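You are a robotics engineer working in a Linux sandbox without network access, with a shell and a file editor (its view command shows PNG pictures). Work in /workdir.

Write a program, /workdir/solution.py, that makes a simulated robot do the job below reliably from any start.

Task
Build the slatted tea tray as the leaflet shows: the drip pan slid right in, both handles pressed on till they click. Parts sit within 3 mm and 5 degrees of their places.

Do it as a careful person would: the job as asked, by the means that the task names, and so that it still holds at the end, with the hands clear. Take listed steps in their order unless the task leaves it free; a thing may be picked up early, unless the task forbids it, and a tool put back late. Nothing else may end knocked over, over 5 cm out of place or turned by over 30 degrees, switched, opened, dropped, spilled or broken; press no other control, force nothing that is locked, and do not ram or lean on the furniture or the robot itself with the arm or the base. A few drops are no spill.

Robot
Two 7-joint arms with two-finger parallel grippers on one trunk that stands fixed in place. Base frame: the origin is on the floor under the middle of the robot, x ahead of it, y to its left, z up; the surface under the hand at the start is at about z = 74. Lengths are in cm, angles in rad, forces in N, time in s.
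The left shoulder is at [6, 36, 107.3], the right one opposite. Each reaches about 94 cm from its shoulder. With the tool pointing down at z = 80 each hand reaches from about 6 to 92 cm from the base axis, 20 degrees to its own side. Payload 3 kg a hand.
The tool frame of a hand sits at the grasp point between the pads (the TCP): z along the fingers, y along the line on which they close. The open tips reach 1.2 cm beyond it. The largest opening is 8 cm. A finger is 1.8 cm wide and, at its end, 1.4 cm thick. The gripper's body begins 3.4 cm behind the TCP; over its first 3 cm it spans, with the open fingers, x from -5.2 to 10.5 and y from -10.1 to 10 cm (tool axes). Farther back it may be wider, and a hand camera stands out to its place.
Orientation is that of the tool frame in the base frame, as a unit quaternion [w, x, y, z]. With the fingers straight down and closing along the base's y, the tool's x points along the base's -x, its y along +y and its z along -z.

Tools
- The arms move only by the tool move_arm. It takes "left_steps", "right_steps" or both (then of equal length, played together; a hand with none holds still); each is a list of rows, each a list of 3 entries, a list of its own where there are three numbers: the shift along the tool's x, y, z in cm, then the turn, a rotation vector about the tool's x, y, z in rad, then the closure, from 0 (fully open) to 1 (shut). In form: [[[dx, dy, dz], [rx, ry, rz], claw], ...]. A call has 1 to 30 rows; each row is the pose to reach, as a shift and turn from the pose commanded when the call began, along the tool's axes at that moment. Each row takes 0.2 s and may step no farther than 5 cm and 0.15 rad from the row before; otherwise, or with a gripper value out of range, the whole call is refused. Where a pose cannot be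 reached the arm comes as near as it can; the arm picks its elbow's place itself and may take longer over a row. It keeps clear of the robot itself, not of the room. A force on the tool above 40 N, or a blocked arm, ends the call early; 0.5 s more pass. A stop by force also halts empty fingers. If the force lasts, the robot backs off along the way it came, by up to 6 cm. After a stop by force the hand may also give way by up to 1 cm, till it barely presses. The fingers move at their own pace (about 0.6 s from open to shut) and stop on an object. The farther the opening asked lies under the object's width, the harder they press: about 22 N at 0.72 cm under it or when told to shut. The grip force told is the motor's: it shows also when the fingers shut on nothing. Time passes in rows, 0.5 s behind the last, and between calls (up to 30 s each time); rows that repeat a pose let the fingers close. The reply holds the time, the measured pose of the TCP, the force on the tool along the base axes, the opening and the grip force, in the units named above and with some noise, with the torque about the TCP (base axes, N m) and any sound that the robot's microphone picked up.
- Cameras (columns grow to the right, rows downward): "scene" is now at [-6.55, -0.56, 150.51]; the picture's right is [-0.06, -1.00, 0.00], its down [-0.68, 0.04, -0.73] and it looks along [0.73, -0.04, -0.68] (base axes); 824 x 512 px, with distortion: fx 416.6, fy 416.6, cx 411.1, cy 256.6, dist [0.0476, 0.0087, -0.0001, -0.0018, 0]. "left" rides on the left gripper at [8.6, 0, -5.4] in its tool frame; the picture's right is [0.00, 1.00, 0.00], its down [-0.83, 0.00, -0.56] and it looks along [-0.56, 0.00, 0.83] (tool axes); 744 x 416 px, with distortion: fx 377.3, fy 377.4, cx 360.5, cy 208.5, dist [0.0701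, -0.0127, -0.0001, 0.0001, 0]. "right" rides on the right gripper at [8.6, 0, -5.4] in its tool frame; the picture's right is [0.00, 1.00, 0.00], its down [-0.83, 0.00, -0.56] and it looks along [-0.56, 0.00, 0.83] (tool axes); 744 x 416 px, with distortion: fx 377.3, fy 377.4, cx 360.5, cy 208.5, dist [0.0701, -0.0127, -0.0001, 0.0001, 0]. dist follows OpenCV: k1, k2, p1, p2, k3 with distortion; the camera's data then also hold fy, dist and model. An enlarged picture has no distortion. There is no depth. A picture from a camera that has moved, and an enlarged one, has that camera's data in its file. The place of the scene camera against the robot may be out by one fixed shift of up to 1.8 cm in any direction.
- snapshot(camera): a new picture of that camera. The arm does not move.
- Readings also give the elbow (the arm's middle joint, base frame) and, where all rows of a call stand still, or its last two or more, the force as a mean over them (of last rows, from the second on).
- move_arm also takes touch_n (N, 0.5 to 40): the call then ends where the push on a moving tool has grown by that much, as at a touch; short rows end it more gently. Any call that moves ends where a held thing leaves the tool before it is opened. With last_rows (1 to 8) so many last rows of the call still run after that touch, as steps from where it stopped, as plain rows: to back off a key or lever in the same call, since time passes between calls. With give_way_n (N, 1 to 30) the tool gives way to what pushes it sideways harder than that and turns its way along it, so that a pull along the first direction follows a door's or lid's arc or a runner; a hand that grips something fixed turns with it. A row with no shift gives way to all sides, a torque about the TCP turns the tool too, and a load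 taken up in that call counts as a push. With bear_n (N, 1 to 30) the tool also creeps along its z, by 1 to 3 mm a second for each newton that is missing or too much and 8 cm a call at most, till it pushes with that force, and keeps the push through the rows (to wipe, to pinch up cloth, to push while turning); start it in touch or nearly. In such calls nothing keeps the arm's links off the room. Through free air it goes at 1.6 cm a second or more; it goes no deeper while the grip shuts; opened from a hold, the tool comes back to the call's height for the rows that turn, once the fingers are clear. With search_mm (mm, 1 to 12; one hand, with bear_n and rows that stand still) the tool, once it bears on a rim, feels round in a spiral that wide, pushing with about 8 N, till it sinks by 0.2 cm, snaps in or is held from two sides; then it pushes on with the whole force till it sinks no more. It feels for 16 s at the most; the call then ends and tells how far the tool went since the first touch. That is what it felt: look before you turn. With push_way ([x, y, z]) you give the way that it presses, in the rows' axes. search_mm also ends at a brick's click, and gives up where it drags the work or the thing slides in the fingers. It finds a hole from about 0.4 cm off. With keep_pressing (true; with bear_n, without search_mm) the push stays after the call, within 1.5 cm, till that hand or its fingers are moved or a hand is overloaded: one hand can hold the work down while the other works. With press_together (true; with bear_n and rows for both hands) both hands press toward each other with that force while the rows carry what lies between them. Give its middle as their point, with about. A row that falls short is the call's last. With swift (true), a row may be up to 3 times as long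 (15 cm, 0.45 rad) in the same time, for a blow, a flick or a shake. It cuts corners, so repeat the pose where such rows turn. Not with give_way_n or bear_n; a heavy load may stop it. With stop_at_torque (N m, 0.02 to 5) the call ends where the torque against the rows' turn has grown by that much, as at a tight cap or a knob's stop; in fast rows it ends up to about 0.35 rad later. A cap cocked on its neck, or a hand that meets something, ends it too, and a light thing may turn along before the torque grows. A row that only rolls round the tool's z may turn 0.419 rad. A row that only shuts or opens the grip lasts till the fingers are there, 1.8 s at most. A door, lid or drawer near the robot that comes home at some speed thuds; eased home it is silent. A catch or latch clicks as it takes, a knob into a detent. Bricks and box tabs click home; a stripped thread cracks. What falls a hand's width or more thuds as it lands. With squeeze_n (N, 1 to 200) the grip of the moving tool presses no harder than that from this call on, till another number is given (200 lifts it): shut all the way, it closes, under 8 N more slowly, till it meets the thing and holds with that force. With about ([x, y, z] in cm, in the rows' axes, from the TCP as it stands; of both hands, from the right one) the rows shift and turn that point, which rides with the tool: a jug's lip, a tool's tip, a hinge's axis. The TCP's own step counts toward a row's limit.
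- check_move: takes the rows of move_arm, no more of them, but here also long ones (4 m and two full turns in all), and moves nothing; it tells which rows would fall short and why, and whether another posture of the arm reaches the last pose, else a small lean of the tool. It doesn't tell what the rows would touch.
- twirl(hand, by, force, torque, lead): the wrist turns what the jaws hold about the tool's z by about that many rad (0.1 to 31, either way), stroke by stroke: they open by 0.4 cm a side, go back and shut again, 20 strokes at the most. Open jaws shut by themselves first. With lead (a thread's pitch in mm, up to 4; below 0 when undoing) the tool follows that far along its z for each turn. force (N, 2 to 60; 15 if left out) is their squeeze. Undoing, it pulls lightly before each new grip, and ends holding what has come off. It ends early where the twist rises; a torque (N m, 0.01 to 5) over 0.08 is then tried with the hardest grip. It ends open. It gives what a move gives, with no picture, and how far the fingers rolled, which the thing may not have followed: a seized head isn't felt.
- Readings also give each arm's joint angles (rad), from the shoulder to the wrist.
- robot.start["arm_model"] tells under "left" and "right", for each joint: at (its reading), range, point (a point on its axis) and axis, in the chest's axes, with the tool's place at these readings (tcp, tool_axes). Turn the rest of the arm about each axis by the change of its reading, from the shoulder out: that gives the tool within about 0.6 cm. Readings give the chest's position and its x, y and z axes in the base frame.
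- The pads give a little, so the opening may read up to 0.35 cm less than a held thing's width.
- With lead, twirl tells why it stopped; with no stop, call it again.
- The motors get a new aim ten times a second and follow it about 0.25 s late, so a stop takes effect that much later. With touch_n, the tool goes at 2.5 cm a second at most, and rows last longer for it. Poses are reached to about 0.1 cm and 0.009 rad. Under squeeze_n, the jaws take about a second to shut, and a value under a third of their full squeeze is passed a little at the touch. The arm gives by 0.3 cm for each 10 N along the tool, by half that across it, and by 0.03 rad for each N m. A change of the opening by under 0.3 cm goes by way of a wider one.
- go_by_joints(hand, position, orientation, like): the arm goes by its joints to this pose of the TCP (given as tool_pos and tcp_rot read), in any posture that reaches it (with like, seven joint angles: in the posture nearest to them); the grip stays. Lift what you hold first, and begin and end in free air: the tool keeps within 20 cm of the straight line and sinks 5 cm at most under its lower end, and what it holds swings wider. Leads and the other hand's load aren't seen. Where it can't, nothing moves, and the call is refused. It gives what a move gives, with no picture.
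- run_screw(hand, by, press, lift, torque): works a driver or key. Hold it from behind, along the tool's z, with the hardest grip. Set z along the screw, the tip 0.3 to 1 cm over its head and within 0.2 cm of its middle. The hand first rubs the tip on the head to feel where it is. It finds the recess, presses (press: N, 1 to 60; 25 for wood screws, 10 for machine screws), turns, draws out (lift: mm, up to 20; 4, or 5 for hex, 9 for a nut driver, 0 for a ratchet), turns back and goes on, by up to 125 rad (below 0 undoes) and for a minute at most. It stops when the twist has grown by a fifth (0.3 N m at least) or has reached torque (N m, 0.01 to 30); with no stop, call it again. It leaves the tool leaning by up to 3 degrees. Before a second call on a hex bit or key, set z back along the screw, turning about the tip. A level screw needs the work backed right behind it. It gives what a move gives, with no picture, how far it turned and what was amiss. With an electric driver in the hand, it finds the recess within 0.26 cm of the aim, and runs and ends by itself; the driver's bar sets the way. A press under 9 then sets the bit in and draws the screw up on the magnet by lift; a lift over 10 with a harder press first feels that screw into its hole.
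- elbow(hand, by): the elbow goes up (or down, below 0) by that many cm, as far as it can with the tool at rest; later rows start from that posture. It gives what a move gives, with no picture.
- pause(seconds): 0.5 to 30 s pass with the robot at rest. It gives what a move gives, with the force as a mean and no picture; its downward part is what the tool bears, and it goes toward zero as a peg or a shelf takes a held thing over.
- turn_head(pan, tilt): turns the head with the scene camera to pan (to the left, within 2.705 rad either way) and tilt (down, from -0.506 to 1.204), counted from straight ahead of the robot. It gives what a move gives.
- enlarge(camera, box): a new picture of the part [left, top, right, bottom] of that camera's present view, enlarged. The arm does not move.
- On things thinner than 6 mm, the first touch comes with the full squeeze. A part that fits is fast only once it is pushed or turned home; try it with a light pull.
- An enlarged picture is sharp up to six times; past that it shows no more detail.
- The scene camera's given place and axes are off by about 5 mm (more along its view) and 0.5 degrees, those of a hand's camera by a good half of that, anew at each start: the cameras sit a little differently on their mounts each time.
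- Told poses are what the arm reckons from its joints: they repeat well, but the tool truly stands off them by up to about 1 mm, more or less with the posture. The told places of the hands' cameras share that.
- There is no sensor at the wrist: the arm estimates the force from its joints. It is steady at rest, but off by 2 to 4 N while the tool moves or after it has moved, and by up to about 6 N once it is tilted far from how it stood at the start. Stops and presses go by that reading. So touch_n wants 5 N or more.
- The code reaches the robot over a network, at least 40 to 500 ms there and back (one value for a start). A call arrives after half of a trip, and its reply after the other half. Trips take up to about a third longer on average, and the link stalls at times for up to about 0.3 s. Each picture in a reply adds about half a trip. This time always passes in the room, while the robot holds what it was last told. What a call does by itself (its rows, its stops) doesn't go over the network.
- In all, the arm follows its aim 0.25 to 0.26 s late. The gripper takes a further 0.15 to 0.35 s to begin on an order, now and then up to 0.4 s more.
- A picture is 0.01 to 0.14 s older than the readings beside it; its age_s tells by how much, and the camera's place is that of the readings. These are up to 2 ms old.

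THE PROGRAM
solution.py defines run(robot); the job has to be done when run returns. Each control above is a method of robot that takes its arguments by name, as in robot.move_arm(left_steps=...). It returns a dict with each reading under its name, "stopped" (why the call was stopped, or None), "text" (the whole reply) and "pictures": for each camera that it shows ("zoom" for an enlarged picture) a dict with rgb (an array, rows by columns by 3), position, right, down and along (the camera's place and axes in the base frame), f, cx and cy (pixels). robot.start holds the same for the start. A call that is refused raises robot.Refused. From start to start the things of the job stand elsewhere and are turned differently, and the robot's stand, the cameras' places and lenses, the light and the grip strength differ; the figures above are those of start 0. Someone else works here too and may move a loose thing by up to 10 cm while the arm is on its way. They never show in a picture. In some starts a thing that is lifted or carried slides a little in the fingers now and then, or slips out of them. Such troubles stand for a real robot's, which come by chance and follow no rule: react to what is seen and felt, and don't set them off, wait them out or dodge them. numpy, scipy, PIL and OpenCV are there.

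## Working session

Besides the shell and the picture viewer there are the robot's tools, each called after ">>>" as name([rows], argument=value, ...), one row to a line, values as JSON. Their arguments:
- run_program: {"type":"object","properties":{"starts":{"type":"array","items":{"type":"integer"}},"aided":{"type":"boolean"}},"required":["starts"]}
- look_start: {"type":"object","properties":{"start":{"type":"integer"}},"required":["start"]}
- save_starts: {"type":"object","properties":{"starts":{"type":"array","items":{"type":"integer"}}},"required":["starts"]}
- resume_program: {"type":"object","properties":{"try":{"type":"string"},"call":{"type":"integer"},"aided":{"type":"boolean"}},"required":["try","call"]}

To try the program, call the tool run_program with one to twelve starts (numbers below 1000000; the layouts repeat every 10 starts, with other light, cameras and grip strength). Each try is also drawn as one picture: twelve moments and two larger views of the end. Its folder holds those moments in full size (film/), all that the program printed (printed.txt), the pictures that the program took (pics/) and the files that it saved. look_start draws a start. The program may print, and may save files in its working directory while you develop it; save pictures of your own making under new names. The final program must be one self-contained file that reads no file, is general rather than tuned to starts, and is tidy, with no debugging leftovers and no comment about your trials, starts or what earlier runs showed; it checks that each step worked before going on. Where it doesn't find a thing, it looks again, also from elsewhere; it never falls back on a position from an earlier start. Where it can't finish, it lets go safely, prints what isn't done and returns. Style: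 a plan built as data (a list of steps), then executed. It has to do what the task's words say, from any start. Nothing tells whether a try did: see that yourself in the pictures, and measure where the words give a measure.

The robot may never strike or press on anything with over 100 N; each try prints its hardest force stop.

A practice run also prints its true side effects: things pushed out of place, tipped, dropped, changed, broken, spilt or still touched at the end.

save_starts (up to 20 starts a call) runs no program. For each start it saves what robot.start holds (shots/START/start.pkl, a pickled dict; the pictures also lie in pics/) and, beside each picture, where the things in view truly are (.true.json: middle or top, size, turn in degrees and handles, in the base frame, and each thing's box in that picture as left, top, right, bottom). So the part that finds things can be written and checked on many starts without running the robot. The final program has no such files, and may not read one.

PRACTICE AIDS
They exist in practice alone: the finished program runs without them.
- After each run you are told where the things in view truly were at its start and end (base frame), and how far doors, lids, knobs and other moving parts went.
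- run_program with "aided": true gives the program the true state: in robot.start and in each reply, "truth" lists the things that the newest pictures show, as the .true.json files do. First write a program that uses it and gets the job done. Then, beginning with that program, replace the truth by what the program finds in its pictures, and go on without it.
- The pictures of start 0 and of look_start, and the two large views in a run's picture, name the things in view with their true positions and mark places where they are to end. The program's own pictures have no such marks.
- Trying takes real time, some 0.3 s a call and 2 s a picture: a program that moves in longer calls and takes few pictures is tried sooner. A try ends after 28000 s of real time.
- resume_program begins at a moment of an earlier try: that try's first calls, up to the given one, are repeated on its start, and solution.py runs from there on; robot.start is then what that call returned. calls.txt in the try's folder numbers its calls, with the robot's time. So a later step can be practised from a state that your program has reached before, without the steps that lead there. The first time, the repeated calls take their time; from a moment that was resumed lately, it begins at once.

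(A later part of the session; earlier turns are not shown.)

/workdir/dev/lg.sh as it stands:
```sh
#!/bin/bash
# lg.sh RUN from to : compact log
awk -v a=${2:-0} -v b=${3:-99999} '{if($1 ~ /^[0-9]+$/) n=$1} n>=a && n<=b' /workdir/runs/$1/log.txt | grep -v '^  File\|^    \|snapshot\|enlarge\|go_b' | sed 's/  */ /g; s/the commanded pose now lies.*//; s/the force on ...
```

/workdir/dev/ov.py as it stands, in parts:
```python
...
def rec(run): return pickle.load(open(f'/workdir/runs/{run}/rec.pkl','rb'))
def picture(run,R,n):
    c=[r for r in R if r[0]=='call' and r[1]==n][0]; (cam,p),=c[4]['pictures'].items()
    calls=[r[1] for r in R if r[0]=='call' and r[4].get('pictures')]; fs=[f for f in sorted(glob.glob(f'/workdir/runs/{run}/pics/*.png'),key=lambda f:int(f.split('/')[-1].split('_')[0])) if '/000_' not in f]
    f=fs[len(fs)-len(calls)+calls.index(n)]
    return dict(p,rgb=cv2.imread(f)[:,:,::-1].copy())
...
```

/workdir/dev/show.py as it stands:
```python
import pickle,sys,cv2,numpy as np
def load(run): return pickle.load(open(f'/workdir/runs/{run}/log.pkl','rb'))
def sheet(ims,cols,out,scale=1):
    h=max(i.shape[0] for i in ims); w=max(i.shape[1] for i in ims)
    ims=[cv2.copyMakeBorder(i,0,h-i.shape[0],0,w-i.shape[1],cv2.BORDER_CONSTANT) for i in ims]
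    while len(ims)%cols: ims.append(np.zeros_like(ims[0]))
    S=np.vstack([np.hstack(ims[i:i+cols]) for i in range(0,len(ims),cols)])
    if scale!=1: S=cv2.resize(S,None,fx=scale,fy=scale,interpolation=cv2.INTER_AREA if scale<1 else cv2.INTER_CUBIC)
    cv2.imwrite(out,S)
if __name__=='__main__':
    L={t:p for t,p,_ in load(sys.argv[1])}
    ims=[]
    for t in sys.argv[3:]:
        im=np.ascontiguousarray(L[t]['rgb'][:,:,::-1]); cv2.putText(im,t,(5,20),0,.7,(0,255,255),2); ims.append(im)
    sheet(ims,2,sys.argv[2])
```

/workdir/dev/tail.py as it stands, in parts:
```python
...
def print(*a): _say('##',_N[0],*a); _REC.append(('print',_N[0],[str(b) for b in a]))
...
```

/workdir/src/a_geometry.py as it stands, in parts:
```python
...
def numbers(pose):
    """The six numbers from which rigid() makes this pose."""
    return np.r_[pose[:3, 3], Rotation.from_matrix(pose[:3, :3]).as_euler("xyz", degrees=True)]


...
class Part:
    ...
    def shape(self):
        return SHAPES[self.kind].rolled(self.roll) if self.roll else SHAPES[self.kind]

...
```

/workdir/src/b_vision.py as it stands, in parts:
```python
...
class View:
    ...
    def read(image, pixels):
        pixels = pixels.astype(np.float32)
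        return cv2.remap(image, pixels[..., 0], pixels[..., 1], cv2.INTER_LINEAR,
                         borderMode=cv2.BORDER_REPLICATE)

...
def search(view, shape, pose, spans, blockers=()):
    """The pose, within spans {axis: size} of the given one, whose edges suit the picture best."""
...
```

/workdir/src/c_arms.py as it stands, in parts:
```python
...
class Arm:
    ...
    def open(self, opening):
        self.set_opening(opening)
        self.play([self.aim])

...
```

View /workdir/pics/a.png

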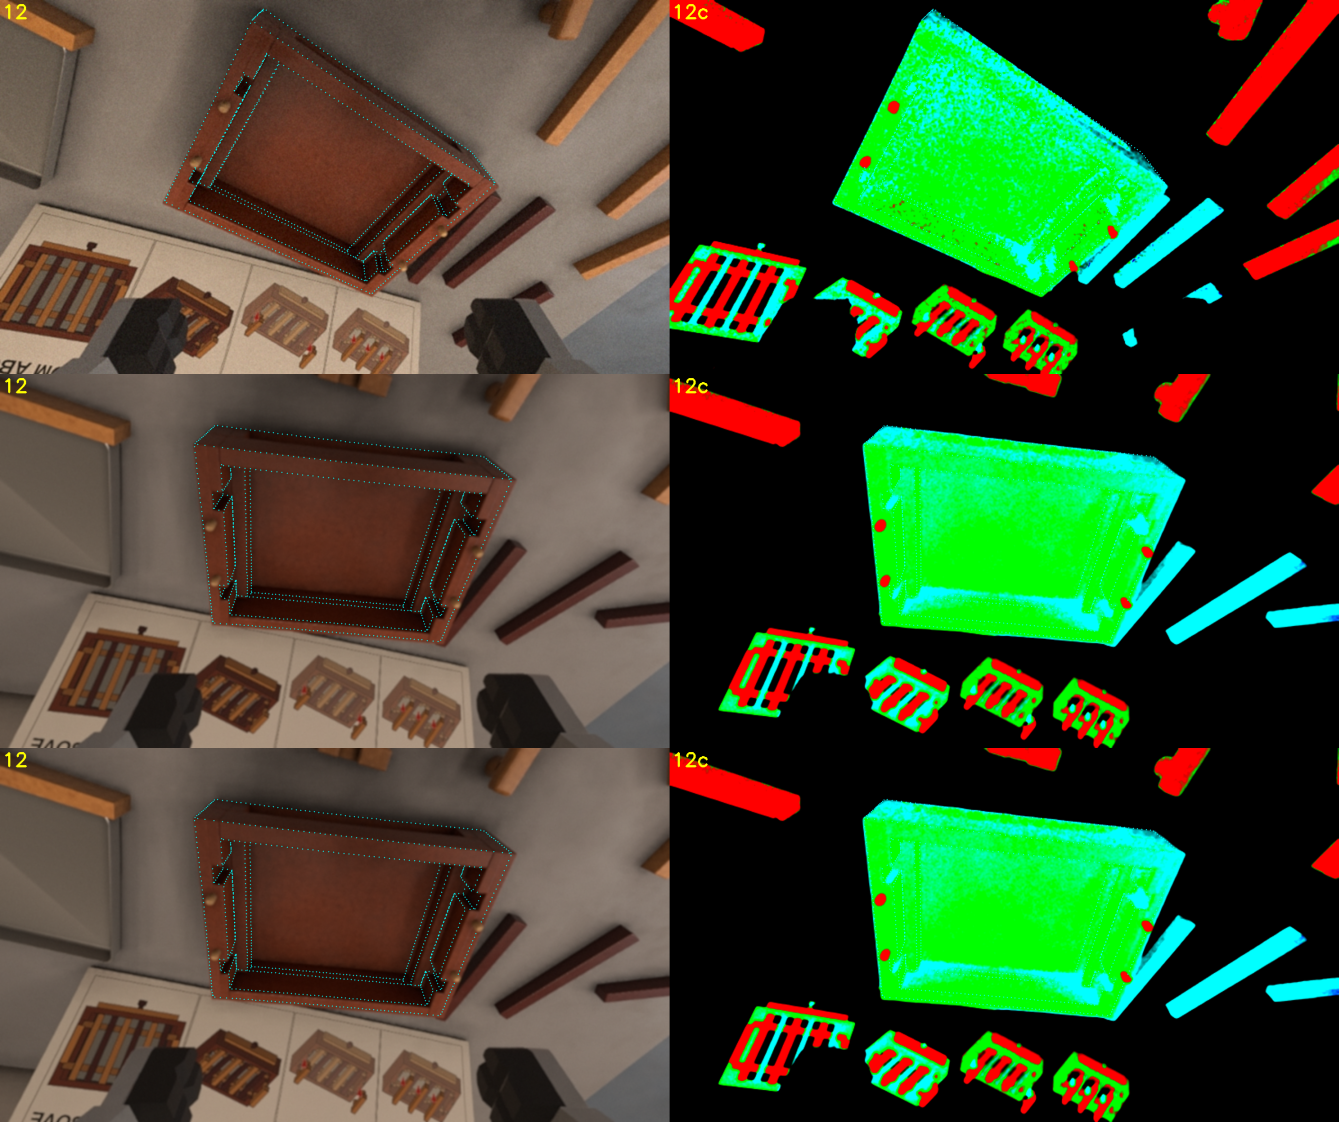

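```bash
cd /workdir && cat > /tmp/t.py <<'E'
import sys; sys.path.insert(0,'dev')
from ov import *
R=rec('015_start49')
for r in R:
    if r[0]=='fit' and r[1] in(9,20,46,73): print(r[1],r[2],numbers(r[3]),np.round(r[8],2))
E
python3 /tmp/t.py; for s in 40 44 45 46 47 48; do grep bearings runs/015_start$s/log.txt; done;  grep -h "## " runs/015_start4[4678]/log.txt | grep -v "moving: held\|no .* to be seen" | cut -c1-130
```

```text
9 frame [ 83.34 -11.1   74.     0.     0.    99.08] [  0.58   0.63   0.11 845.  ]
9 frame [ 83.32 -11.11  74.     0.     0.   -81.09] [  0.52   0.54   0.09 905.  ]
9 frame [ 77.8  -11.25  74.     0.     0.    98.72] [  0.41   0.28   0.13 845.  ]
9 frame [ 77.8  -11.25  74.     0.     0.   -81.26] [  0.4    0.39   0.13 908.  ]
20 frame [86.47 -9.81 74.    0.    0.   98.81] [  0.51   0.77   0.06 843.  ]
20 frame [ 86.06  -9.16  74.     0.     0.   -81.15] [  0.47   0.59   0.11 904.  ]
20 frame [80.47 -9.98 74.    0.    0.   98.64] [  0.4    0.27   0.13 846.  ]
20 frame [ 80.47 -10.    74.     0.     0.   -81.2 ] [  0.37   0.38   0.13 907.  ]
46 frame [86.19 -9.77 74.16  0.    0.   99.03] [  0.54   0.78   0.2  843.  ]
73 frame [86.21 -9.76 74.15  0.    0.   98.86] [  0.53   0.79   0.21 843.  ]
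   bearings level 74.14 mount [ 0.08 -0.06 -0.25 -0.02 -0.06 -0.24] [ 0.11  0.13  0.48 -0.1   0.15  0.03] shift [ 0.36  0.69 -1.54] frame [ 81.67  -9.42  74.14   0.     0.   -88.95]
   bearings level 74.15 mount [ 0.47 -0.29 -0.19  0.04 -0.1  -0.05] [ 0.38  0.03 -0.15  0.09 -0.32  0.21] shift [ 0.16 -1.38 -1.46] frame [ 79.99 -10.04  74.15   0.     0.    77.88]
   bearings level 74.13 mount [-0.04  0.1   0.07 -0.04  0.11  0.12] [-0.14  0.12  0.41 -0.01  0.17 -0.24] shift [ 0.52 -0.07 -2.51] frame [  80.31  -16.08   74.13    0.      0.   -176.82]
   bearings level 74.17 mount [ 0.12  0.23 -0.33  0.28 -0.14  0.21] [ 0.14  0.04 -0.36  0.03  0.17 -0.28] shift [-0.38  1.17 -0.23] frame [ 79.91 -12.43  74.17   0.     0.   -88.85]
   bearings level 74.12 mount [ 0.05 -0.08 -0.03 -0.39 -0.16  0.25] [-0.1  -0.09  0.19  0.27  0.09 -0.14] shift [-0.82 -1.1  -0.71] frame [ 81.74 -18.99  74.12   0.     0.   -93.14]
   bearings level 74.12 mount [-0.27  0.17 -0.22 -0.27 -0.17 -0.02] [-0.43  0.28  0.36  0.09 -0.01  0.07] shift [ 0.44  0.63 -1.98] frame [ 80.25 -14.5   74.12   0.     0.   -92.25]
## 36 moving the frame with the right hand
## 70 moving: drip pan [-0.05 -0.05 -0.05  0.   -0.61 -0.12] 0.9
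## 70 moving the frame with the right hand
## 84 moving: drip pan [-0.1   0.    0.06  0.   -0.13 -0.15] 1.0
## 98 moving: back bearer [-0.03 -0.04 -0.02 -0.   -0.24 -0.03] 0.86
## 112 moving: front bearer [ 0.01  0.01 -0.08  0.   -0.43  0.18] 0.92
## 112 moving the dark slat with the left hand
## 133 dark slat in notch 1: the part slipped out of the fingers
## 153 moving: dark slat in notch 1 [0.08 0.02 0.08 0.   0.45 0.36] 0.91
## 153 moving the dark slat with the left hand
## 184 moving: dark slat in notch 3 [-0.    0.08 -0.06  0.   -0.05 -0.28] 0.93
## 184 moving the dark slat with the left hand
## 213 moving: dark slat in notch 5 [-0.03  0.03 -0.03  0.    0.82  0.43] 0.9
## 228 moving: pale slat in notch 2 [ 0.06 -0.07  0.01  0.   -0.05  0.32] 0.95
## 228 moving the pale slat with the left hand
## 258 moving: pale slat in notch 4 [ 0.09 -0.03  0.05  0.   -0.29  0.08] 0.95
## 258 moving the pale slat with the left hand
## 289 moving: pale slat in notch 6 [ 0.1  -0.02  0.1  -0.   -0.49 -0.02] 0.9
## 302 moving: left handle [ 0.01 -0.07 -0.04 -0.   -0.61  0.22] 0.7
## 315 moving: right handle [-0.06  0.11 -0.03  0.    0.25 -0.34] 0.25
## 315 right handle: it does not sit in its place
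## 323 moving: right handle [-0.01 -0.1   0.13  0.   -0.57  0.04] 0.25
## 331 moving: right handle [-0.03 -0.1   0.08  0.   -0.52  0.12] 0.25
## 339 moving: right handle [-0.01 -0.08  0.12 -0.   -0.53 -0.09] 0.26
## 347 moving: right handle [ 0.04 -0.1   0.14  0.   -0.33  0.08] 0.25
## 355 moving: right handle [ 0.04 -0.08  0.15  0.   -0.33 -0.01] 0.25
## 360 rolling the handle back
## 364 right handle: the handle is no longer where it was
## 367 Not done: right handle
## 36 moving the frame with the right hand
## 60 drip pan: the right hand did not get there (stopped in row 7 (right hand): the force on the tool changed by as much as was a
## 65 moving the frame with the right hand
## 85 drip pan: the fingers shut to 0.00 cm on what should be 1.2 cm wide
## 112 moving: drip pan [-0.04 -0.04 -0.04  0.   -0.5  -0.14] 0.91
## 112 moving the frame with the right hand
## 126 moving: drip pan [ 0.07  0.03 -0.06  0.    0.   -0.11] 1.0
## 140 moving: back bearer [ 0.02 -0.03 -0.04 -0.   -0.23 -0.08] 0.83
## 154 moving: front bearer [ 0.03 -0.02 -0.07  0.   -0.26  0.01] 0.92
## 154 moving the dark slat with the left hand
## 183 moving: dark slat in notch 1 [ 0.    0.03  0.02  0.   -0.24  0.21] 0.95
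## 183 moving the dark slat with the left hand
## 212 moving: dark slat in notch 3 [-0.03  0.02 -0.15  0.   -0.06  0.16] 0.96
## 212 moving the dark slat with the left hand
## 241 moving: dark slat in notch 5 [-0.02 -0.07  0.02  0.    0.5  -0.09] 0.95
## 255 moving: pale slat in notch 2 [ 0.07  0.04  0.01 -0.   -0.07 -0.08] 0.99
## 269 moving: pale slat in notch 4 [ 0.05 -0.04 -0.    0.   -0.1   0.28] 0.96
## 269 moving the pale slat with the left hand
## 298 moving: pale slat in notch 6 [ 0.04 -0.04  0.08  0.    0.36 -0.42] 0.41
## 298 pale slat in notch 6: it does not sit in its place
## 306 moving: pale slat in notch 6 [ 0.15 -0.05  0.37 -0.   -0.31  0.09] 0.66
## 314 moving: pale slat in notch 6 [ 0.15 -0.06  0.35 -0.   -0.38  0.16] 0.65
## 322 moving: pale slat in notch 6 [ 0.16 -0.05  0.38 -0.   -0.27  0.12] 0.67
## 330 moving: pale slat in notch 6 [ 0.15 -0.06  0.35  0.   -0.33  0.12] 0.66
## 338 moving: pale slat in notch 6 [ 0.15 -0.06  0.37  0.   -0.31  0.12] 0.66
## 346 moving: pale slat in notch 6 [ 0.15 -0.07  0.36  0.   -0.26  0.15] 0.66
## 348 Not done: pale slat in notch 6, left handle, right handle
## 36 moving the bearer with the right hand
## 48 moving the frame with the right hand
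## 83 moving: drip pan [ 0.02 -0.03 -0.05  0.   -0.48 -0.06] 0.91
## 83 moving the frame with the right hand
## 97 moving: drip pan [ 0.02 -0.    0.01  0.   -0.01 -0.14] 1.0
## 111 moving: back bearer [ 0.    0.05 -0.02  0.   -0.26 -0.01] 0.91
## 113 front bearer: the bearer is no longer where it was
## 134 moving: front bearer [-0.05 -0.05 -0.05 -0.   -0.18  0.12] 0.91
## 134 moving the dark slat with the left hand
## 164 moving: dark slat in notch 1 [-0.02  0.07  0.1   0.    0.25  0.23] 0.5
## 164 dark slat in notch 1: it does not sit in its place
## 172 moving: dark slat in notch 1 [-0.01  0.13  0.14  0.    0.02  0.23] 0.49
## 172 moving the dark slat with the right hand
## 198 moving: dark slat in notch 1 [-0.07  0.02 -0.08 -0.    0.55 -0.18] 0.61
## 198 dark slat in notch 1: it does not sit in its place
## 206 moving: dark slat in notch 1 [ 0.01  0.02  0.17  0.    0.6  -0.07] 0.6
## 206 moving the dark slat with the left hand
## 215 dark slat in notch 1: the part slipped out of the fingers
## 223 moving: dark slat in notch 1 [0.   0.   0.19 0.   0.74 0.06] 0.59
## 223 moving the dark slat with the left hand
## 247 dark slat in notch 1: the right hand did not get there (it fell short)
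## 258 moving: dark slat in notch 1 [ 0.1  -0.   -0.01  0.    0.28 -0.38] 0.92
## 272 moving: dark slat in notch 3 [-0.   -0.03 -0.09 -0.   -0.1   0.31] 0.86
## 280 moving: dark slat in notch 5 [ 0.08 -0.02  0.12 -0.    0.75 -0.06] 0.28
## 288 moving: dark slat in notch 5 [-0.1   0.05  0.    0.    0.22  0.07] 0.19
## 296 moving: dark slat in notch 5 [ 0.08  0.01  0.11  0.    0.58 -0.43] 0.26
## 304 moving: dark slat in notch 5 [ 0.06  0.04  0.08  0.    0.87 -0.38] 0.25
## 312 moving: dark slat in notch 5 [ 0.07  0.1   0.1  -0.    0.94 -0.43] 0.23
## 320 moving: dark slat in notch 5 [ 0.07  0.06  0.12  0.    0.87 -0.32] 0.24
## 322 Not done: dark slat in notch 5, pale slat in notch 2, pale slat in notch 4, pale slat in notch 6, left handle, right handle
## 36 moving the handle with the right hand
## 48 moving the frame with the right hand
## 82 moving: drip pan [ 0.09 -0.03 -0.05  0.   -0.07  0.04] 0.91
## 82 moving the frame with the right hand
## 96 moving: drip pan [ 0.09 -0.   -0.07 -0.    0.04 -0.04] 1.0
## 110 moving: back bearer [-0.02 -0.02 -0.08  0.   -0.14 -0.01] 0.91
## 124 moving: front bearer [-0.    0.   -0.08  0.   -0.06 -0.03] 0.9
## 124 moving the dark slat with the left hand
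## 153 moving: dark slat in notch 1 [ 0.1  -0.01 -0.03  0.    0.11  0.29] 0.95
## 153 moving the dark slat with the right hand
## 179 moving: dark slat in notch 3 [-0.02  0.03 -0.09  0.    0.01  0.17] 0.97
## 179 moving the dark slat with the left hand
## 193 moving the dark slat with the right hand
## 220 moving: dark slat in notch 5 [-0.08  0.01 -0.03 -0.    0.94  0.61] 0.92
## 234 moving: pale slat in notch 2 [ 0.04  0.01 -0.01  0.   -0.17  0.48] 0.96
## 248 moving: pale slat in notch 4 [ 0.04  0.04  0.14  0.    0.3  -0.2 ] 0.41
## 248 pale slat in notch 4: it does not sit in its place
## 256 moving: pale slat in notch 4 [ 0.02 -0.07  0.11  0.    0.44 -0.03] 0.35
## 256 moving the pale slat with the left hand
## 285 moving: pale slat in notch 4 [-0.04  0.06 -0.05  0.    0.44  0.11] 0.56
## 285 pale slat in notch 4: it does not sit in its place
## 293 moving: pale slat in notch 4 [-0.02  0.02 -0.08 -0.    0.01 -0.06] 0.47
## 301 moving: pale slat in notch 4 [-0.02  0.02 -0.06  0.    0.04 -0.07] 0.48
## 309 moving: pale slat in notch 4 [-0.03  0.02 -0.05  0.    0.14 -0.14] 0.5
## 317 moving: pale slat in notch 4 [-0.03  0.02 -0.1   0.   -0.02 -0.04] 0.5
## 325 moving: pale slat in notch 4 [-0.02  0.02 -0.07 -0.   -0.03 -0.11] 0.5
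## 327 Not done: pale slat in notch 4, pale slat in notch 6, left handle, right handle
```

```bash
cd /workdir && dev/lg.sh 015_start46 285 298 170; echo; dev/lg.sh 015_start48 235 248 170; echo; dev/lg.sh 015_start47 151 164 170; echo;  dev/lg.sh 015_start44 303 315 230
```

```text
285 r move 12 [63.96 15.52 83.54 0.19 0.17 44.56] w 2.65 F [1.0, 1.0, -0.7] t 539.4 
 fit 286 pale slat [ 64.21 15.49 74.17 0. 0. -135.18] [0.97 0.92 0.27] 328
 sides {'pale slat': 1.89, 90: 1.32}
287 r move 2 [64.25 15.5 78.71 -0.26 -0.02 45.13] w 2.65 F [-0.9, 1.3, 0.6] t 541.1 
288 r move 5 {'touch_n': 10.0} [64.2 15.48 76.05 -0.26 -0.02 45.13] w 2.65 F [-0.4, 0.3, 0.0] t 542.8 
289 r move 1 [64.21 15.49 76.06 -0.15 -0.06 44.67] w 1.23 F [-0.8, 0.0, 1.0] t 544.0 
290 r move 25 [ 78.33 -25.89 85.1 0.09 0.13 -19.34] w 1.23 F [-0.2, 0.1, -1.1] t 549.6 
 fit 291 pale slat [ 78.32 -25.84 83.15 -0.03 1.13 -19.11] [0.99 0.66 0.71] 124
## 291 moving: held [-0.02 0.04 -0.05 -0.12 1. 0.22] 0.9877686
 fit 291 frame [ 76.89 -32.74 74.17 0. 0. 70.48] [0.91 0.92 0.88] 297
292 r move 4 [ 79.34 -26.24 82.12 0.07 -4.41 -19.83] w 1.23 F [-0.7, 0.5, -0.8] t 551.3 
293 r move 13 [ 79.12 -26.07 80.7 0.33 -1.22 -19.81] w 1.23 F [-0.5, -0.1, -0.4] t 554.5 
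294 r move 1 [ 79.11 -26.1 80.71 0.27 -0.88 -19.81] w 1.62 F [-1.4, -0.4, -1.2] t 555.9 
295 r move 16 [ 79.08 -26.22 80.8 0.16 -0.9 -19.81] w 1.62 F [-0.9, -1.1, 0.3] t 559.7 
296 r move 2 [ 79.06 -26.17 84.74 0.16 -0.9 -19.81] w 1.62 F [-2.2, 0.3, -0.6] t 560.7 
297 r move 4 [ 73.51 -31.11 91.59 0.05 -0.22 -24.71] w 7.97 F [0.6, 0.3, 0.1] t 562.1 
 fit 298 frame [ 76.87 -32.74 74.17 0. 0. 70.45] [0.94 0.96 0.9 ] 668
 fit 298 pale slat [ 79.19 -26.09 77.85 0. 0.36 160.04] [0.41 0.29 0.77] 267
## 298 moving: pale slat in notch 6 [ 0.04 -0.04 0.08 0. 0.36 -0.42] 0.41
## 298 pale slat in notch 6: it does not sit in its place

235 r move 19 [ 61.36 17.23 83.62 -0.26 0.02 135.59] w 2.55 F [0.7, -0.2, 1.6] t 445.1 
 fit 236 pale slat [ 61.36 17.14 74.12 0. 0. 135.76] [0.95 0.91 0.26] 328
 sides {'pale slat': 1.86, 90: 1.39}
237 r move 2 [ 61.29 17.09 78.61 0.11 0.04 135.69] w 2.55 F [0.0, -1.0, 2.9] t 446.9 
238 r move 5 {'touch_n': 10.0} [ 61.27 17.09 76.08 0. 0. 135.69] w 2.55 F [1.8, -1.3, 2.6] t 448.6 
239 r move 1 [ 61.27 17.08 76.08 0. 0. 135.69] w 1.22 F [1.7, -1.1, 3.0] t 449.7 
240 r move 25 [ 74.94 -23.07 85.04 0.23 -0. 0.8 ] w 1.22 F [1.1, 0.2, 2.6] t 455.4 
 fit 241 pale slat [ 75.1 -23.13 83.18 -1.62 -1.27 0.17] [0.98 0.55 0.36] 159
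## 241 moving: held [ 0.16 -0.07 0.04 -1.84 -1.27 -0.63] 0.97571796
 fit 241 frame [ 75.89 -24.49 74.12 0. 0. 90.51] [0.92 1. 1. ] 432
242 r move 4 [ 75.92 -23.07 82.02 1.69 -1.97 1.46] w 1.22 F [0.9, -1.2, 3.2] t 457.1 
243 r move 13 [ 75.67 -23.07 80.62 2.07 0.9 1.16] w 1.22 F [1.2, 0.6, 2.6] t 460.2 
244 r move 1 [ 75.68 -23.08 80.62 2.19 1.35 1.06] w 1.63 F [-1.0, -0.6, 2.3] t 461.4 
245 r move 17 [ 75.69 -23.08 80.66 1.73 1.36 1.05] w 1.63 F [-0.8, -1.2, 2.1] t 465.4 
246 r move 2 [ 75.64 -23.12 84.63 1.73 1.36 1.05] w 1.63 F [0.9, 0.3, 0.3] t 466.3 
247 r move 4 [ 72.18 -29.8 91.58 0.01 -0.34 -4.36] w 7.94 F [2.4, 1.9, 2.8] t 467.7 
 fit 248 frame [ 75.91 -24.56 74.12 0. 0. 90.5 ] [0.92 0.81 0.79] 695
 fit 248 pale slat [ 75.86 -23.2 77.86 0. 0.3 -179.7 ] [0.41 0.19 0.06] 270
## 248 moving: pale slat in notch 4 [ 0.04 0.04 0.14 0. 0.3 -0.2 ] 0.41
## 248 pale slat in notch 4: it does not sit in its place

 fit 151 dark slat [62.68 14.02 74.12 0. 0. 45.1 ] [0.8 0.93 0.5 ] 330
 sides {'dark slat': 1.74, 90: 1.3}
152 r move 2 [62.68 13.99 78.64 0.26 0.02 45.03] w 2.58 F [0.1, -1.6, -0.5] t 356.6 
153 r move 5 {'touch_n': 10.0} [62.68 14.03 76.04 0.26 0.02 45.03] w 2.58 F [-0.2, -2.2, -0.4] t 358.5 
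154 r move 1 [62.67 14.04 76.05 -0.24 -0.27 45.13] w 1.22 F [0.0, -1.1, -0.8] t 360.0 
155 r move 26 [ 75.91 -33.91 85.27 -0.02 -0.23 10.44] w 1.22 F [-0.4, -1.0, 0.3] t 366.1 
156 r move 1 [ 75.91 -33.95 85.29 -0.02 -0.23 10.44] w 1.22 F [-0.3, -1.6, 0.2] t 367.2 
 fit 157 dark slat [ 75.77 -34.04 83.43 0.72 -0.87 10.4 ] [0.97 0.6 0.31] 121
## 157 moving: held [-0.16 -0.06 0.04 0.74 -0.64 -0.04] 0.9676884
 fit 157 frame [ 75.68 -26.85 74.12 0. 0. 100.39] [0.9 0.97 0.99] 371
158 r move 5 [ 77.24 -33.59 82.14 -0.95 -2.79 10.47] w 1.22 F [1.0, -0.9, -1.1] t 369.8 
159 r move 14 [ 77.02 -33.62 80.68 -0.85 0.77 10.55] w 1.22 F [1.2, 0.8, 0.1] t 373.5 
160 r move 1 [ 77.02 -33.63 80.66 -0.74 0.76 10.44] w 1.63 F [0.7, 1.3, 0.5] t 375.0 
161 r move 17 [ 76.99 -33.58 80.73 -0.74 0.76 10.44] w 1.63 F [0.4, -0.9, -1.5] t 379.2 
162 r move 2 [ 76.94 -33.62 84.63 -0.74 0.76 10.44] w 1.63 F [-0.3, -1.3, -1.1] t 380.6 
163 r move 4 [ 72.06 -27.82 91.64 0.1 -0.13 15.87] w 7.98 F [1.7, -1.6, -0.8] t 382.4 
 fit 164 frame [ 75.66 -26.86 74.12 0. 0. 100.38] [0.89 0.91 0.87] 730
 fit 164 dark slat [ 76.96 -33.81 77.82 0. 0.25 -169.39] [0.5 0.43 0.51] 271
## 164 moving: dark slat in notch 1 [-0.02 0.07 0.1 0. 0.25 0.23] 0.5
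## 164 dark slat in notch 1: it does not sit in its place

303 r move 11 [61.99 2.31 84.47 -0.22 0.13 9.64] w 2.63 F [1.0, 2.0, 1.2] t 611.4 
 fit 304 handle [62.03 2.41 74.15 0. 0. 9.05] [0.83 0.87 0.67] 194
 sides {'handle': 1.71, 90: 1.2, 180: 1.29}
305 r move 2 [62.07 2.44 79.67 -0.11 0.12 9.06] w 2.63 F [1.3, 2.3, 2.1] t 613.4 
306 r move 5 {'touch_n': 10.0} [62.09 2.46 77.03 -0.11 0.12 9.06] w 2.63 F [1.5, 0.1, 1.3] t 615.1 
307 r move 1 [62.09 2.46 77.03 -0.11 0.01 9.06] w 1.31 F [1.3, -0.2, 1.0] t 616.6 
308 r move 20 [ 80.91 -23.98 86.67 0. 0. -19.45] w 1.31 F [3.3, 0.3, -0.5] t 621.4 
 fit 309 handle [ 80.44 -23.77 83.76 -0.08 4.98 -19.49] [0.9 0.63 0.46] 101
## 309 moving: held [-0.51 0.04 -0.01 -0.08 4.98 -0.04] 0.8481712
 fit 309 frame [ 78.63 -33.55 74.15 0. 0. 70.55] [0.91 0.93 0.94] 244
310 r move 6 [ 82.14 -24.41 83.69 0.42 -5.16 -19.49] w 1.31 F [1.4, 0.2, 2.0] t 624.1 
311 r move 1 {'bear_n': 20.0, 'search_mm': 4.0} [ 82.53 -24.92 82.26 -0.07 -3.73 -19.24] w 1.31 F [2.3, -0.5, 2.2] t 633.7 stopped in row 1 (right hand): it sank and bears again, or is held from two sides; the commanded pose is no
312 r move 1 [ 82.53 -24.92 82.26 -0.07 -3.73 -19.24] w 2.61 F [1.9, -0.6, 1.8] t 635.0 
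313 r move 2 [ 82.61 -24.91 86.17 -0.07 -3.73 -19.24] w 2.61 F [0.5, -1.1, 0.1] t 636.1 
314 r move 4 [ 76.18 -29.35 93.15 0.14 -0.09 -23.65] w 8.0 F [1.5, -0.8, 0.2] t 637.6 
 fit 315 frame [ 78.61 -33.51 74.15 0. 0. 70.71] [0.89 0.89 0.87] 552
 fit 315 handle [ 81.89 -24.34 79.32 0. 0.25 160.38] [0.25 0. 0. ] 229
## 315 moving: right handle [-0.06 0.11 -0.03 0. 0.25 -0.34] 0.25
## 315 right handle: it does not sit in its place
```

```bash
cd /workdir && python3 dev/ov.py 015_start46 291,298 0.45 2; cp pics/a.png pics/b1.png; python3 dev/ov.py 015_start48 241,248 0.45 2; cp pics/a.png pics/b2.png; python3 dev/ov.py 015_start47 157,164 0.45 2; cp pics/a.png pics/b3.png;  python3 -c "
import cv2,numpy as np
cv2.imwrite('pics/a.png',np.vstack([cv2.imread(f'pics/b{s}.png') for s in (1,2,3)]))"
```

```text
(no output)
```

View /workdir/pics/a.png

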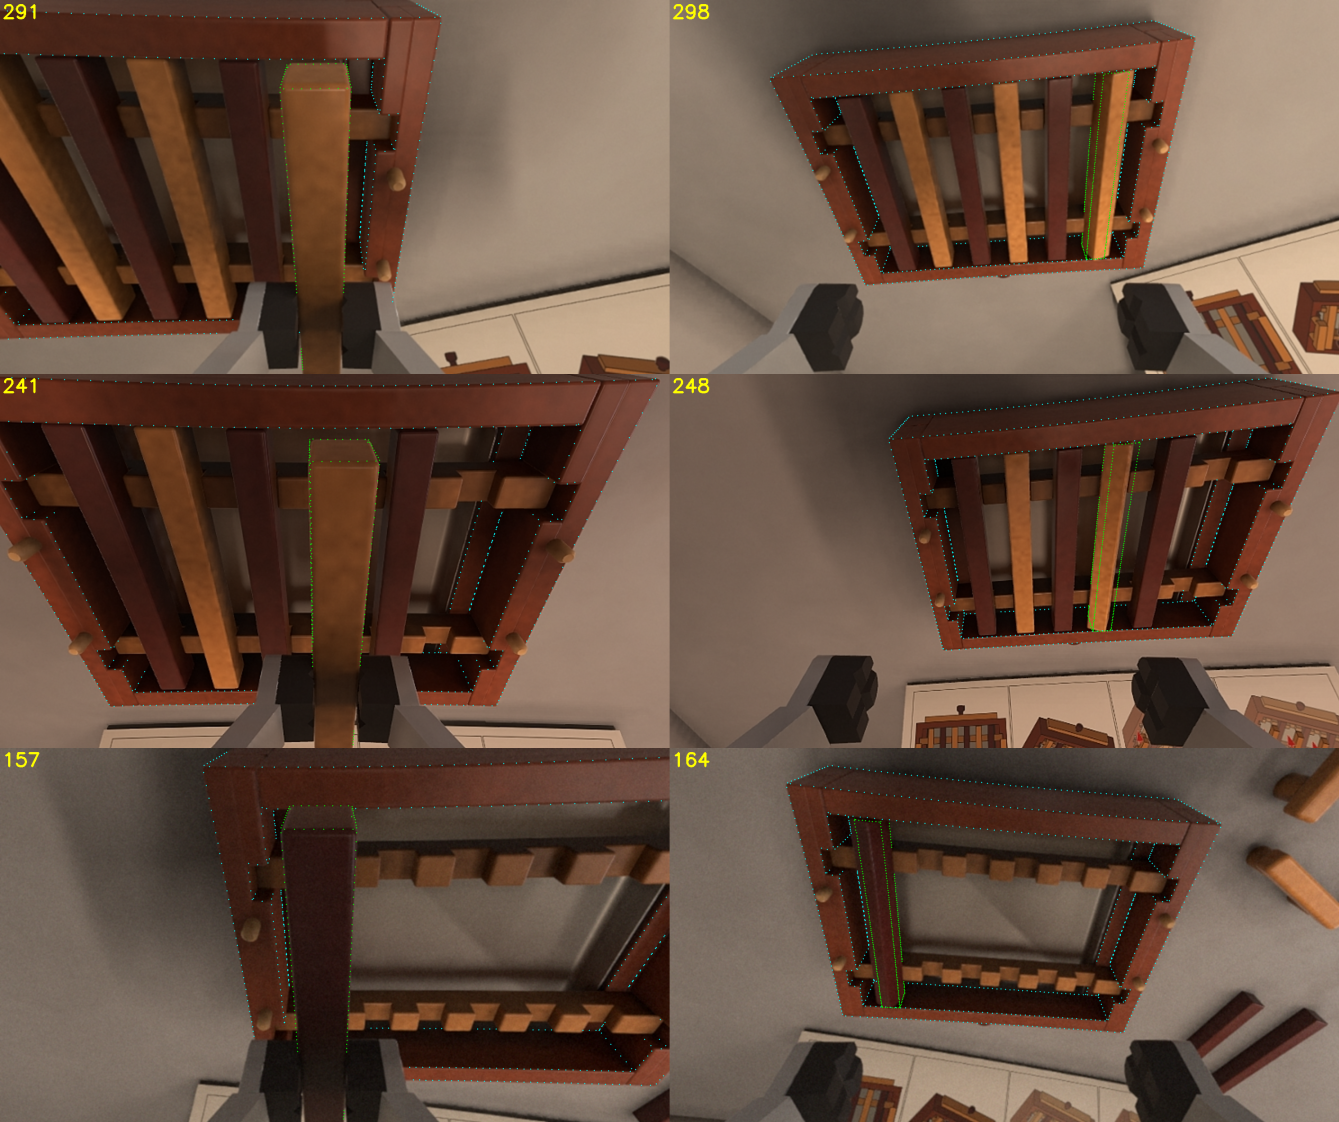

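```bash
cd /workdir && cat > dev/crop.py <<'E'
# usage: crop.py scale gamma RUN:n:l,t,r,b ... -> pics/a.png (side by side)
import sys; sys.path.insert(0,'dev')
from ov import *
sc,g=float(sys.argv[1]),float(sys.argv[2]);ims=[]
for a in sys.argv[3:]:
    run,n,b=a.split(':');l,t,r,bt=map(int,b.split(','));im=picture(run,rec(run),int(n))['rgb'][t:bt,l:r,::-1]
    im=(255*(im/255.)**g).astype(np.uint8);im=cv2.resize(im,None,fx=sc,fy=sc,interpolation=cv2.INTER_CUBIC);cv2.putText(im,n,(3,20),0,.7,(0,255,255),2);ims.append(im)
H=max(i.shape[0] for i in ims);cv2.imwrite('pics/a.png',np.hstack([np.pad(i,((0,H-i.shape[0]),(0,4),(0,0))) for i in ims]))
E
python3 dev/crop.py 2.6 0.6 015_start46:298:400,50,560,320 015_start48:248:400,50,580,320 015_start47:164:170,50,330,320
```

```text
(no output)
```

View /workdir/pics/a.png

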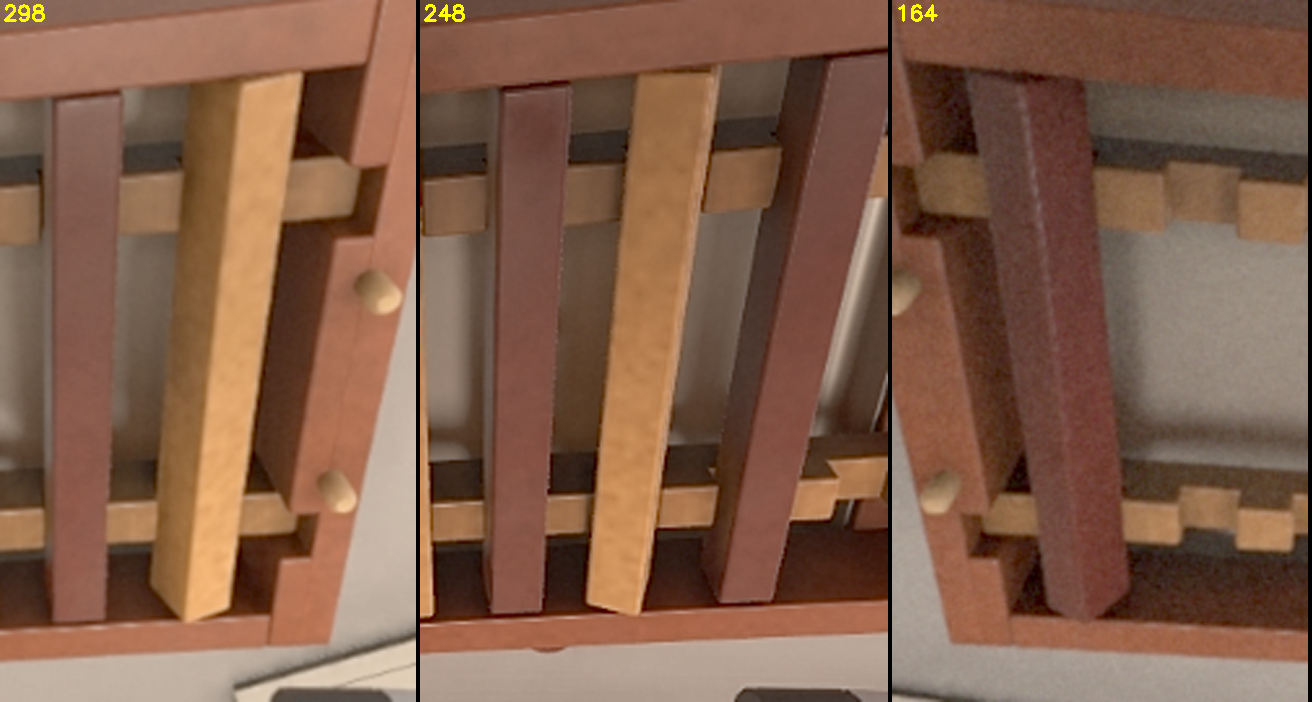

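```bash
cd /workdir && python3 dev/ov.py 015_start44 309,315 0.5 2; cat dev/x_handles.py; dev/lg.sh 015_start46 55 60 170; dev/lg.sh 015_start46 80 85 170;  dev/lg.sh 015_start47 243 248 170; dev/lg.sh 015_start47 111 114 170; grep -h "moving: held" runs/015_start4[04-8]/log.txt | awk '{$1="";$3="";$4="";print}' | tr -s ' ' | sed 's/\(0\.[0-9][0-9]\)[0-9]*$/\1/' | paste - - | column -t -s$'\t' | head -40
```

```text
PLAN[:]=PLAN[-2:]+PLAN[:-2]
def _stop(job,step): raise KeyError('test over')
PLAN[2].method=_stop
55 r move 2 [ 75.8 -39.59 78.55 0.09 0.24 -86.11] w 2.6 F [-0.3, -0.1, 0.4] t 102.0 
56 r move 5 {'touch_n': 10.0} [ 75.82 -39.5 75.95 -0.01 -0.32 -86.19] w 2.6 F [-0.8, -0.4, -0.7] t 103.7 
57 r move 1 [ 75.81 -39.52 75.95 -0.01 -0.32 -86.19] w 1.2 F [-1.3, -0.7, -0.8] t 104.8 
58 r move 20 [ 82.92 -36.09 77.91 0.34 -0.11 -0. ] w 1.15 F [-1.3, 1.1, -0.6] t 109.5 
 fit 59 pan [ 80.88 -36.08 75.07 0.52 -2.86 0.11] [0.98 0.98 0.98] 56
## 59 moving: held pan [ 0.16 -0. -1.04 0.18 -2.75 0.12] 0.98214287
60 r move 18 {'touch_n': 12.0} [ 82.99 -35.52 77.34 0.11 -0.11 -0. ] w 1.15 F [-1.9, -0.4, 0.6] t 111.6 stopped in row 7 (right hand): TOUCH; 
## 60 drip pan: the right hand did not get there (stopped in row 7 (right hand): TOUCH; 
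 fit 80 frame [80.4 -9.99 74.17 0. 0. 0.36] [0.93 0.81 0.31] 716
81 r move 7 [ 83.16 -35.57 83.42 0.11 0.34 0.11] w 2.6 F [-3.2, 3.0, -1.7] t 153.1 
 fit 82 pan [ 80.76 -35.58 74.17 0. 0. 0.13] [0.97 0.99 1. ] 157
 sides {'pan': 1.96}
83 r move 2 [ 82.99 -35.61 78.52 -0. -0.11 0.23] w 2.6 F [-1.7, 0.9, -1.3] t 154.3 
84 r move 5 {'touch_n': 10.0} [ 82.98 -35.52 75.94 0. 0. 0.23] w 2.6 F [0.0, 0.2, 0.0] t 156.0 
85 r move 1 [ 82.98 -35.51 75.93 0. 0. 0.23] w 0.0 F [-0.2, 0.3, -0.1] t 157.2 
## 85 drip pan: the fingers shut to 0.00 cm on what should be 1.2 cm wide
243 r move 1 [ 76.08 -5.6 76.03 0.07 -0.09 -74.79] w 1.22 F [-1.3, -1.6, -1.2] t 555.2 
244 r move 20 [ 76.03 -34.42 85.13 -0.11 0.01 10.44] w 1.22 F [-0.9, -1.8, -0.1] t 560.2 
 fit 245 dark slat [ 75.98 -34.5 83.33 0.52 -0.94 10.58] [0.99 0.47 0.08] 120
## 245 moving: held [-0.06 -0.07 0.1 0.63 -0.95 0.14] 0.9873515
 fit 245 frame [ 75.74 -27.34 74.12 0. 0. 100.77] [0.83 0.97 0.98] 363
246 r move 5 [ 77.39 -34.07 82.8 -0.72 -2.7 10.81] w 1.22 F [-1.6, -2.7, 13.5] t 562.9 
247 r move 15 [ 77.39 -34.09 81.93 -0.6 -0.29 10.91] w 1.25 F [-1.4, -0.4, 25.4] t 566.8 
## 247 dark slat in notch 1: the right hand did not get there (it fell short)
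248 r move 20 [ 75.88 -5.61 76.35 -0.57 -0.01 -74.89] w 1.25 F [-0.5, -1.5, -0.9] t 571.9 
 fit 111 frame [ 75.92 -26.62 74.12 0. 0. 100.18] [0.91 0.98 0.93] 627
 fit 111 bearer [ 71.74 -27.37 76.7 0. -0.26 100.17] [0.91 0.83 0.83] 405
## 111 moving: back bearer [ 0. 0.05 -0.02 0. -0.26 -0.01] 0.91
112 r move 7 [ 59.72 -40.34 83.42 -9.13 -0.12 107.88] w 2.58 F [1.2, -1.1, -0.6] t 264.0 
 fit 113 ('bearer', 90) [ 56.47 -39.95 74.12 0. 0. -77.06] [0.29 0.14 0. ] 323
 sides {'bearer': 0.05, 90: 0.43, 180: 0.09}
## 113 front bearer: the bearer is no longer where it was
114 r move 1 [ 59.73 -40.31 83.44 -8.97 -0.15 107.88] w 3.38 F [0.5, -0.6, -0.4] t 266.8 bash: column: command not found
```

View /workdir/pics/a.png

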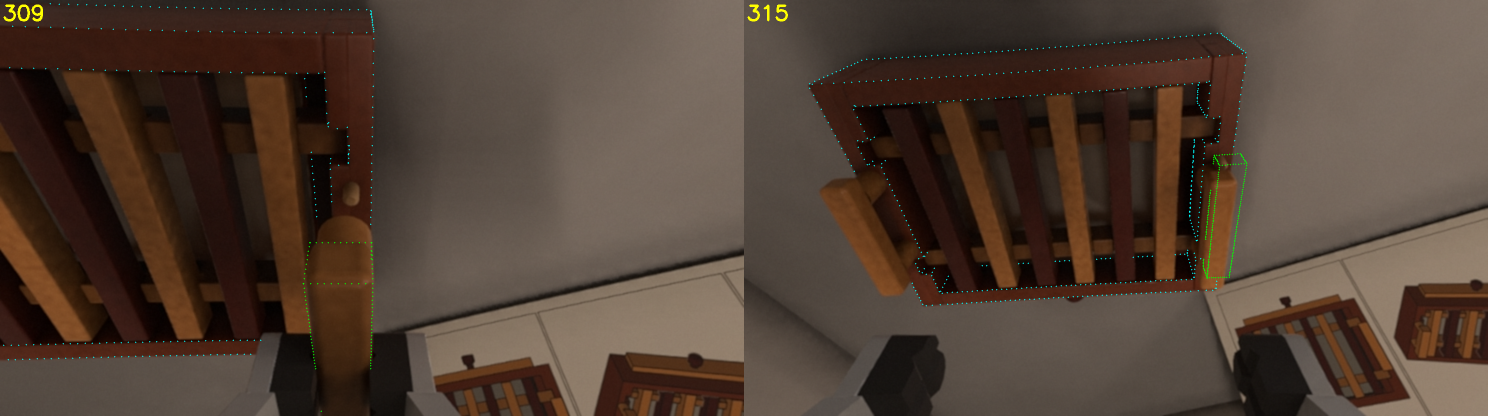

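```bash
cd /workdir && for f in runs/01[25]_start*/log.txt; do grep -H -B2 "slipped out" $f | cut -c1-200 | sed 's/runs.//;s/log.txt.//'; done; cat > /tmp/t.py <<'E'
import re,glob,numpy as np
np.set_printoptions(precision=2,suppress=True,linewidth=200)
D={}
for f in sorted(glob.glob('/workdir/runs/01[235]_start*/log.txt')):
    L=open(f).read().split('\n')
    for i,l in enumerate(L):
        if 'moving: held' in l:
            kind=re.search(r'fit \d+ ([a-z ]+) \[',L[i-1]).group(1); v=[float(x) for x in re.search(r'\[(.*)\]',l).group(1).split()]
            D.setdefault(kind,[]).append((f.split('/')[-2]+':'+l.split()[1],np.array(v),float(l.split()[-1])))
for k,r in D.items():
    a=np.array([x[1] for x in r]); med=np.median(a,0); mad=1.48*np.median(abs(a-med),0); print(k,len(r),'med',med,'sd',mad,'merit',np.percentile([x[2] for x in r],[0,10,50]))
    for n,v,m in r:
        if k in('handle','pan') or (abs(v-med)>np.array([.3,.12,.2,1.5,2,.8])).any(): print('   ',n,v,round(m,2))
E
python3 /tmp/t.py
```

```text
015_start44/132 r move 1  [74.72 -0.89 76.03  0.11 -0.01 14.93] w 1.21 F [1.8, -0.2, 2.2] t 262.9 
015_start44/133 r move 23  [ 74.96 -14.02  79.26  -0.02  -0.57   3.55] w 0.0 F [1.2, -0.4, 2.5] t 265.6 stopped in row 10 (right hand): the held thing left the tool; the commanded pose is
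015_start44/## 133 dark slat in notch 1: the part slipped out of the fingers
015_start47/214 l move 1  [ 83.38   3.08  75.96   0.17 -17.99  -8.39] w 1.22 F [1.0, -0.9, 1.0] t 493.6 
015_start47/215 l move 15  [ 78.64  -0.17  77.22   0.22 -17.69 -46.52] w 0.0 F [-1.0, -0.6, 0.9] t 496.6 stopped in row 11 (left hand): the held thing left the tool; the commanded pose is
015_start47/## 215 dark slat in notch 1: the part slipped out of the fingers
bearer 18 med [ 0.05 -0.05  0.07 -0.07 -0.46 -0.04] sd [0.05 0.12 0.06 0.41 0.36 0.13] merit [0.84 0.85 0.89]
    012_start20:119 [ 0.05  0.18 -0.18 -0.3  -0.67 -0.07] 0.85
    012_start20:133 [ 0.04  0.18  0.11  0.37 -0.23 -0.1 ] 0.92
    015_start40:132 [-0.04  0.11  0.04 -0.11  0.31 -0.16] 0.87
    015_start40:146 [-0.    0.12  0.11 -0.01 -0.64 -0.06] 0.87
    015_start44:91 [ 0.11  0.12  0.14  0.14 -0.32  0.09] 0.91
    015_start44:105 [ 0.04  0.12  0.07  0.15 -0.63  0.08] 0.89
    015_start48:117 [ 0.11 -0.13  0.13 -1.65 -0.2  -0.31] 0.97
dark slat 28 med [-0.08  0.05 -0.1  -0.13 -0.51 -0.01] sd [0.1  0.07 0.1  0.52 0.74 0.16] merit [0.88 0.94 0.97]
    015_start47:191 [-0.03 -0.11  0.06  0.61 -1.07  0.16] 0.97
    015_start47:245 [-0.06 -0.07  0.1   0.63 -0.95  0.14] 0.99
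    015_start48:146 [-0.08 -0.09  0.12 -2.56 -0.36 -0.36] 1.0
    015_start48:213 [-0.16  0.   -0.11 -0.1   1.54 -0.11] 1.0
pale slat 24 med [ 0.01  0.06  0.04 -0.23 -1.08 -0.04] sd [0.08 0.06 0.08 0.41 0.3  0.16] merit [0.95 0.96 0.99]
    015_start44:221 [ 0.    0.08  0.12  1.53 -1.    0.18] 0.96
    015_start44:251 [ 0.05  0.1   0.12  1.44 -0.63  0.19] 0.95
    015_start44:282 [0.03 0.13 0.09 1.85 0.7  0.07] 0.95
    015_start46:291 [-0.02  0.04 -0.05 -0.12  1.    0.22] 0.99
    015_start48:241 [ 0.16 -0.07  0.04 -1.84 -1.27 -0.63] 0.98
handle 13 med [-0.1   0.06  0.13 -0.08  0.43 -0.2 ] sd [0.12 0.03 0.07 0.37 0.73 0.36] merit [0.83 0.84 0.85]
    012_start20:294 [-0.05  0.09  0.19 -0.33  0.92 -0.  ] 0.84
    012_start20:308 [-0.18  0.11  0.19 -0.53  0.02 -0.71] 0.88
    012_start23:259 [-0.03  0.07  0.06  0.01 -0.42 -0.17] 0.86
    012_start23:272 [ 0.02  0.01  0.13 -0.01 -1.03  0.35] 0.85
    012_start28:280 [-0.02  0.07  0.09 -0.72  0.43 -0.2 ] 0.87
    012_start28:293 [-0.03  0.05  0.13 -0.71 -0.41 -0.44] 0.85
    013_start31:55 [-0.1  -0.02  0.08  0.48  0.78 -0.22] 0.85
    015_start40:306 [-0.2   0.1   0.15  0.72  0.81 -0.66] 0.85
    015_start40:319 [-0.2   0.03  0.05 -0.    4.27  0.04] 0.83
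    015_start44:296 [-0.16  0.06  0.05 -0.27 -0.85 -0.66] 0.85
    015_start44:309 [-0.51  0.04 -0.01 -0.08  4.98 -0.04] 0.85
    015_start45:293 [ 0.05  0.08  0.18 -0.11  0.52  0.58] 0.84
    015_start45:306 [-0.15  0.06  0.13  0.25  0.13 -0.25] 0.85
pan 7 med [ 0.   -0.01  0.06  0.06 -0.38 -0.12] sd [0.   0.01 0.06 0.18 0.44 0.19] merit [0.98 0.98 1.  ]
    015_start40:85 [ 0.01 -0.02  0.1   0.11  0.78 -0.12] 1.0
    015_start44:58 [ 0.    0.08  0.09 -0.36 -0.38 -0.25] 0.98
    015_start45:85 [-0.    0.06  0.06 -0.26 -0.68 -0.02] 1.0
    015_start46:59 [ 0.16 -0.   -1.04  0.18 -2.75  0.12] 0.98
    015_start46:100 [-0.   -0.01  0.06  0.06 -0.2  -0.12] 1.0
    015_start47:71 [ 0.   -0.09 -0.01  0.41 -0.9   0.05] 1.0
    015_start48:70 [-0.   -0.01 -0.    0.05 -0.11 -0.31] 1.0
```

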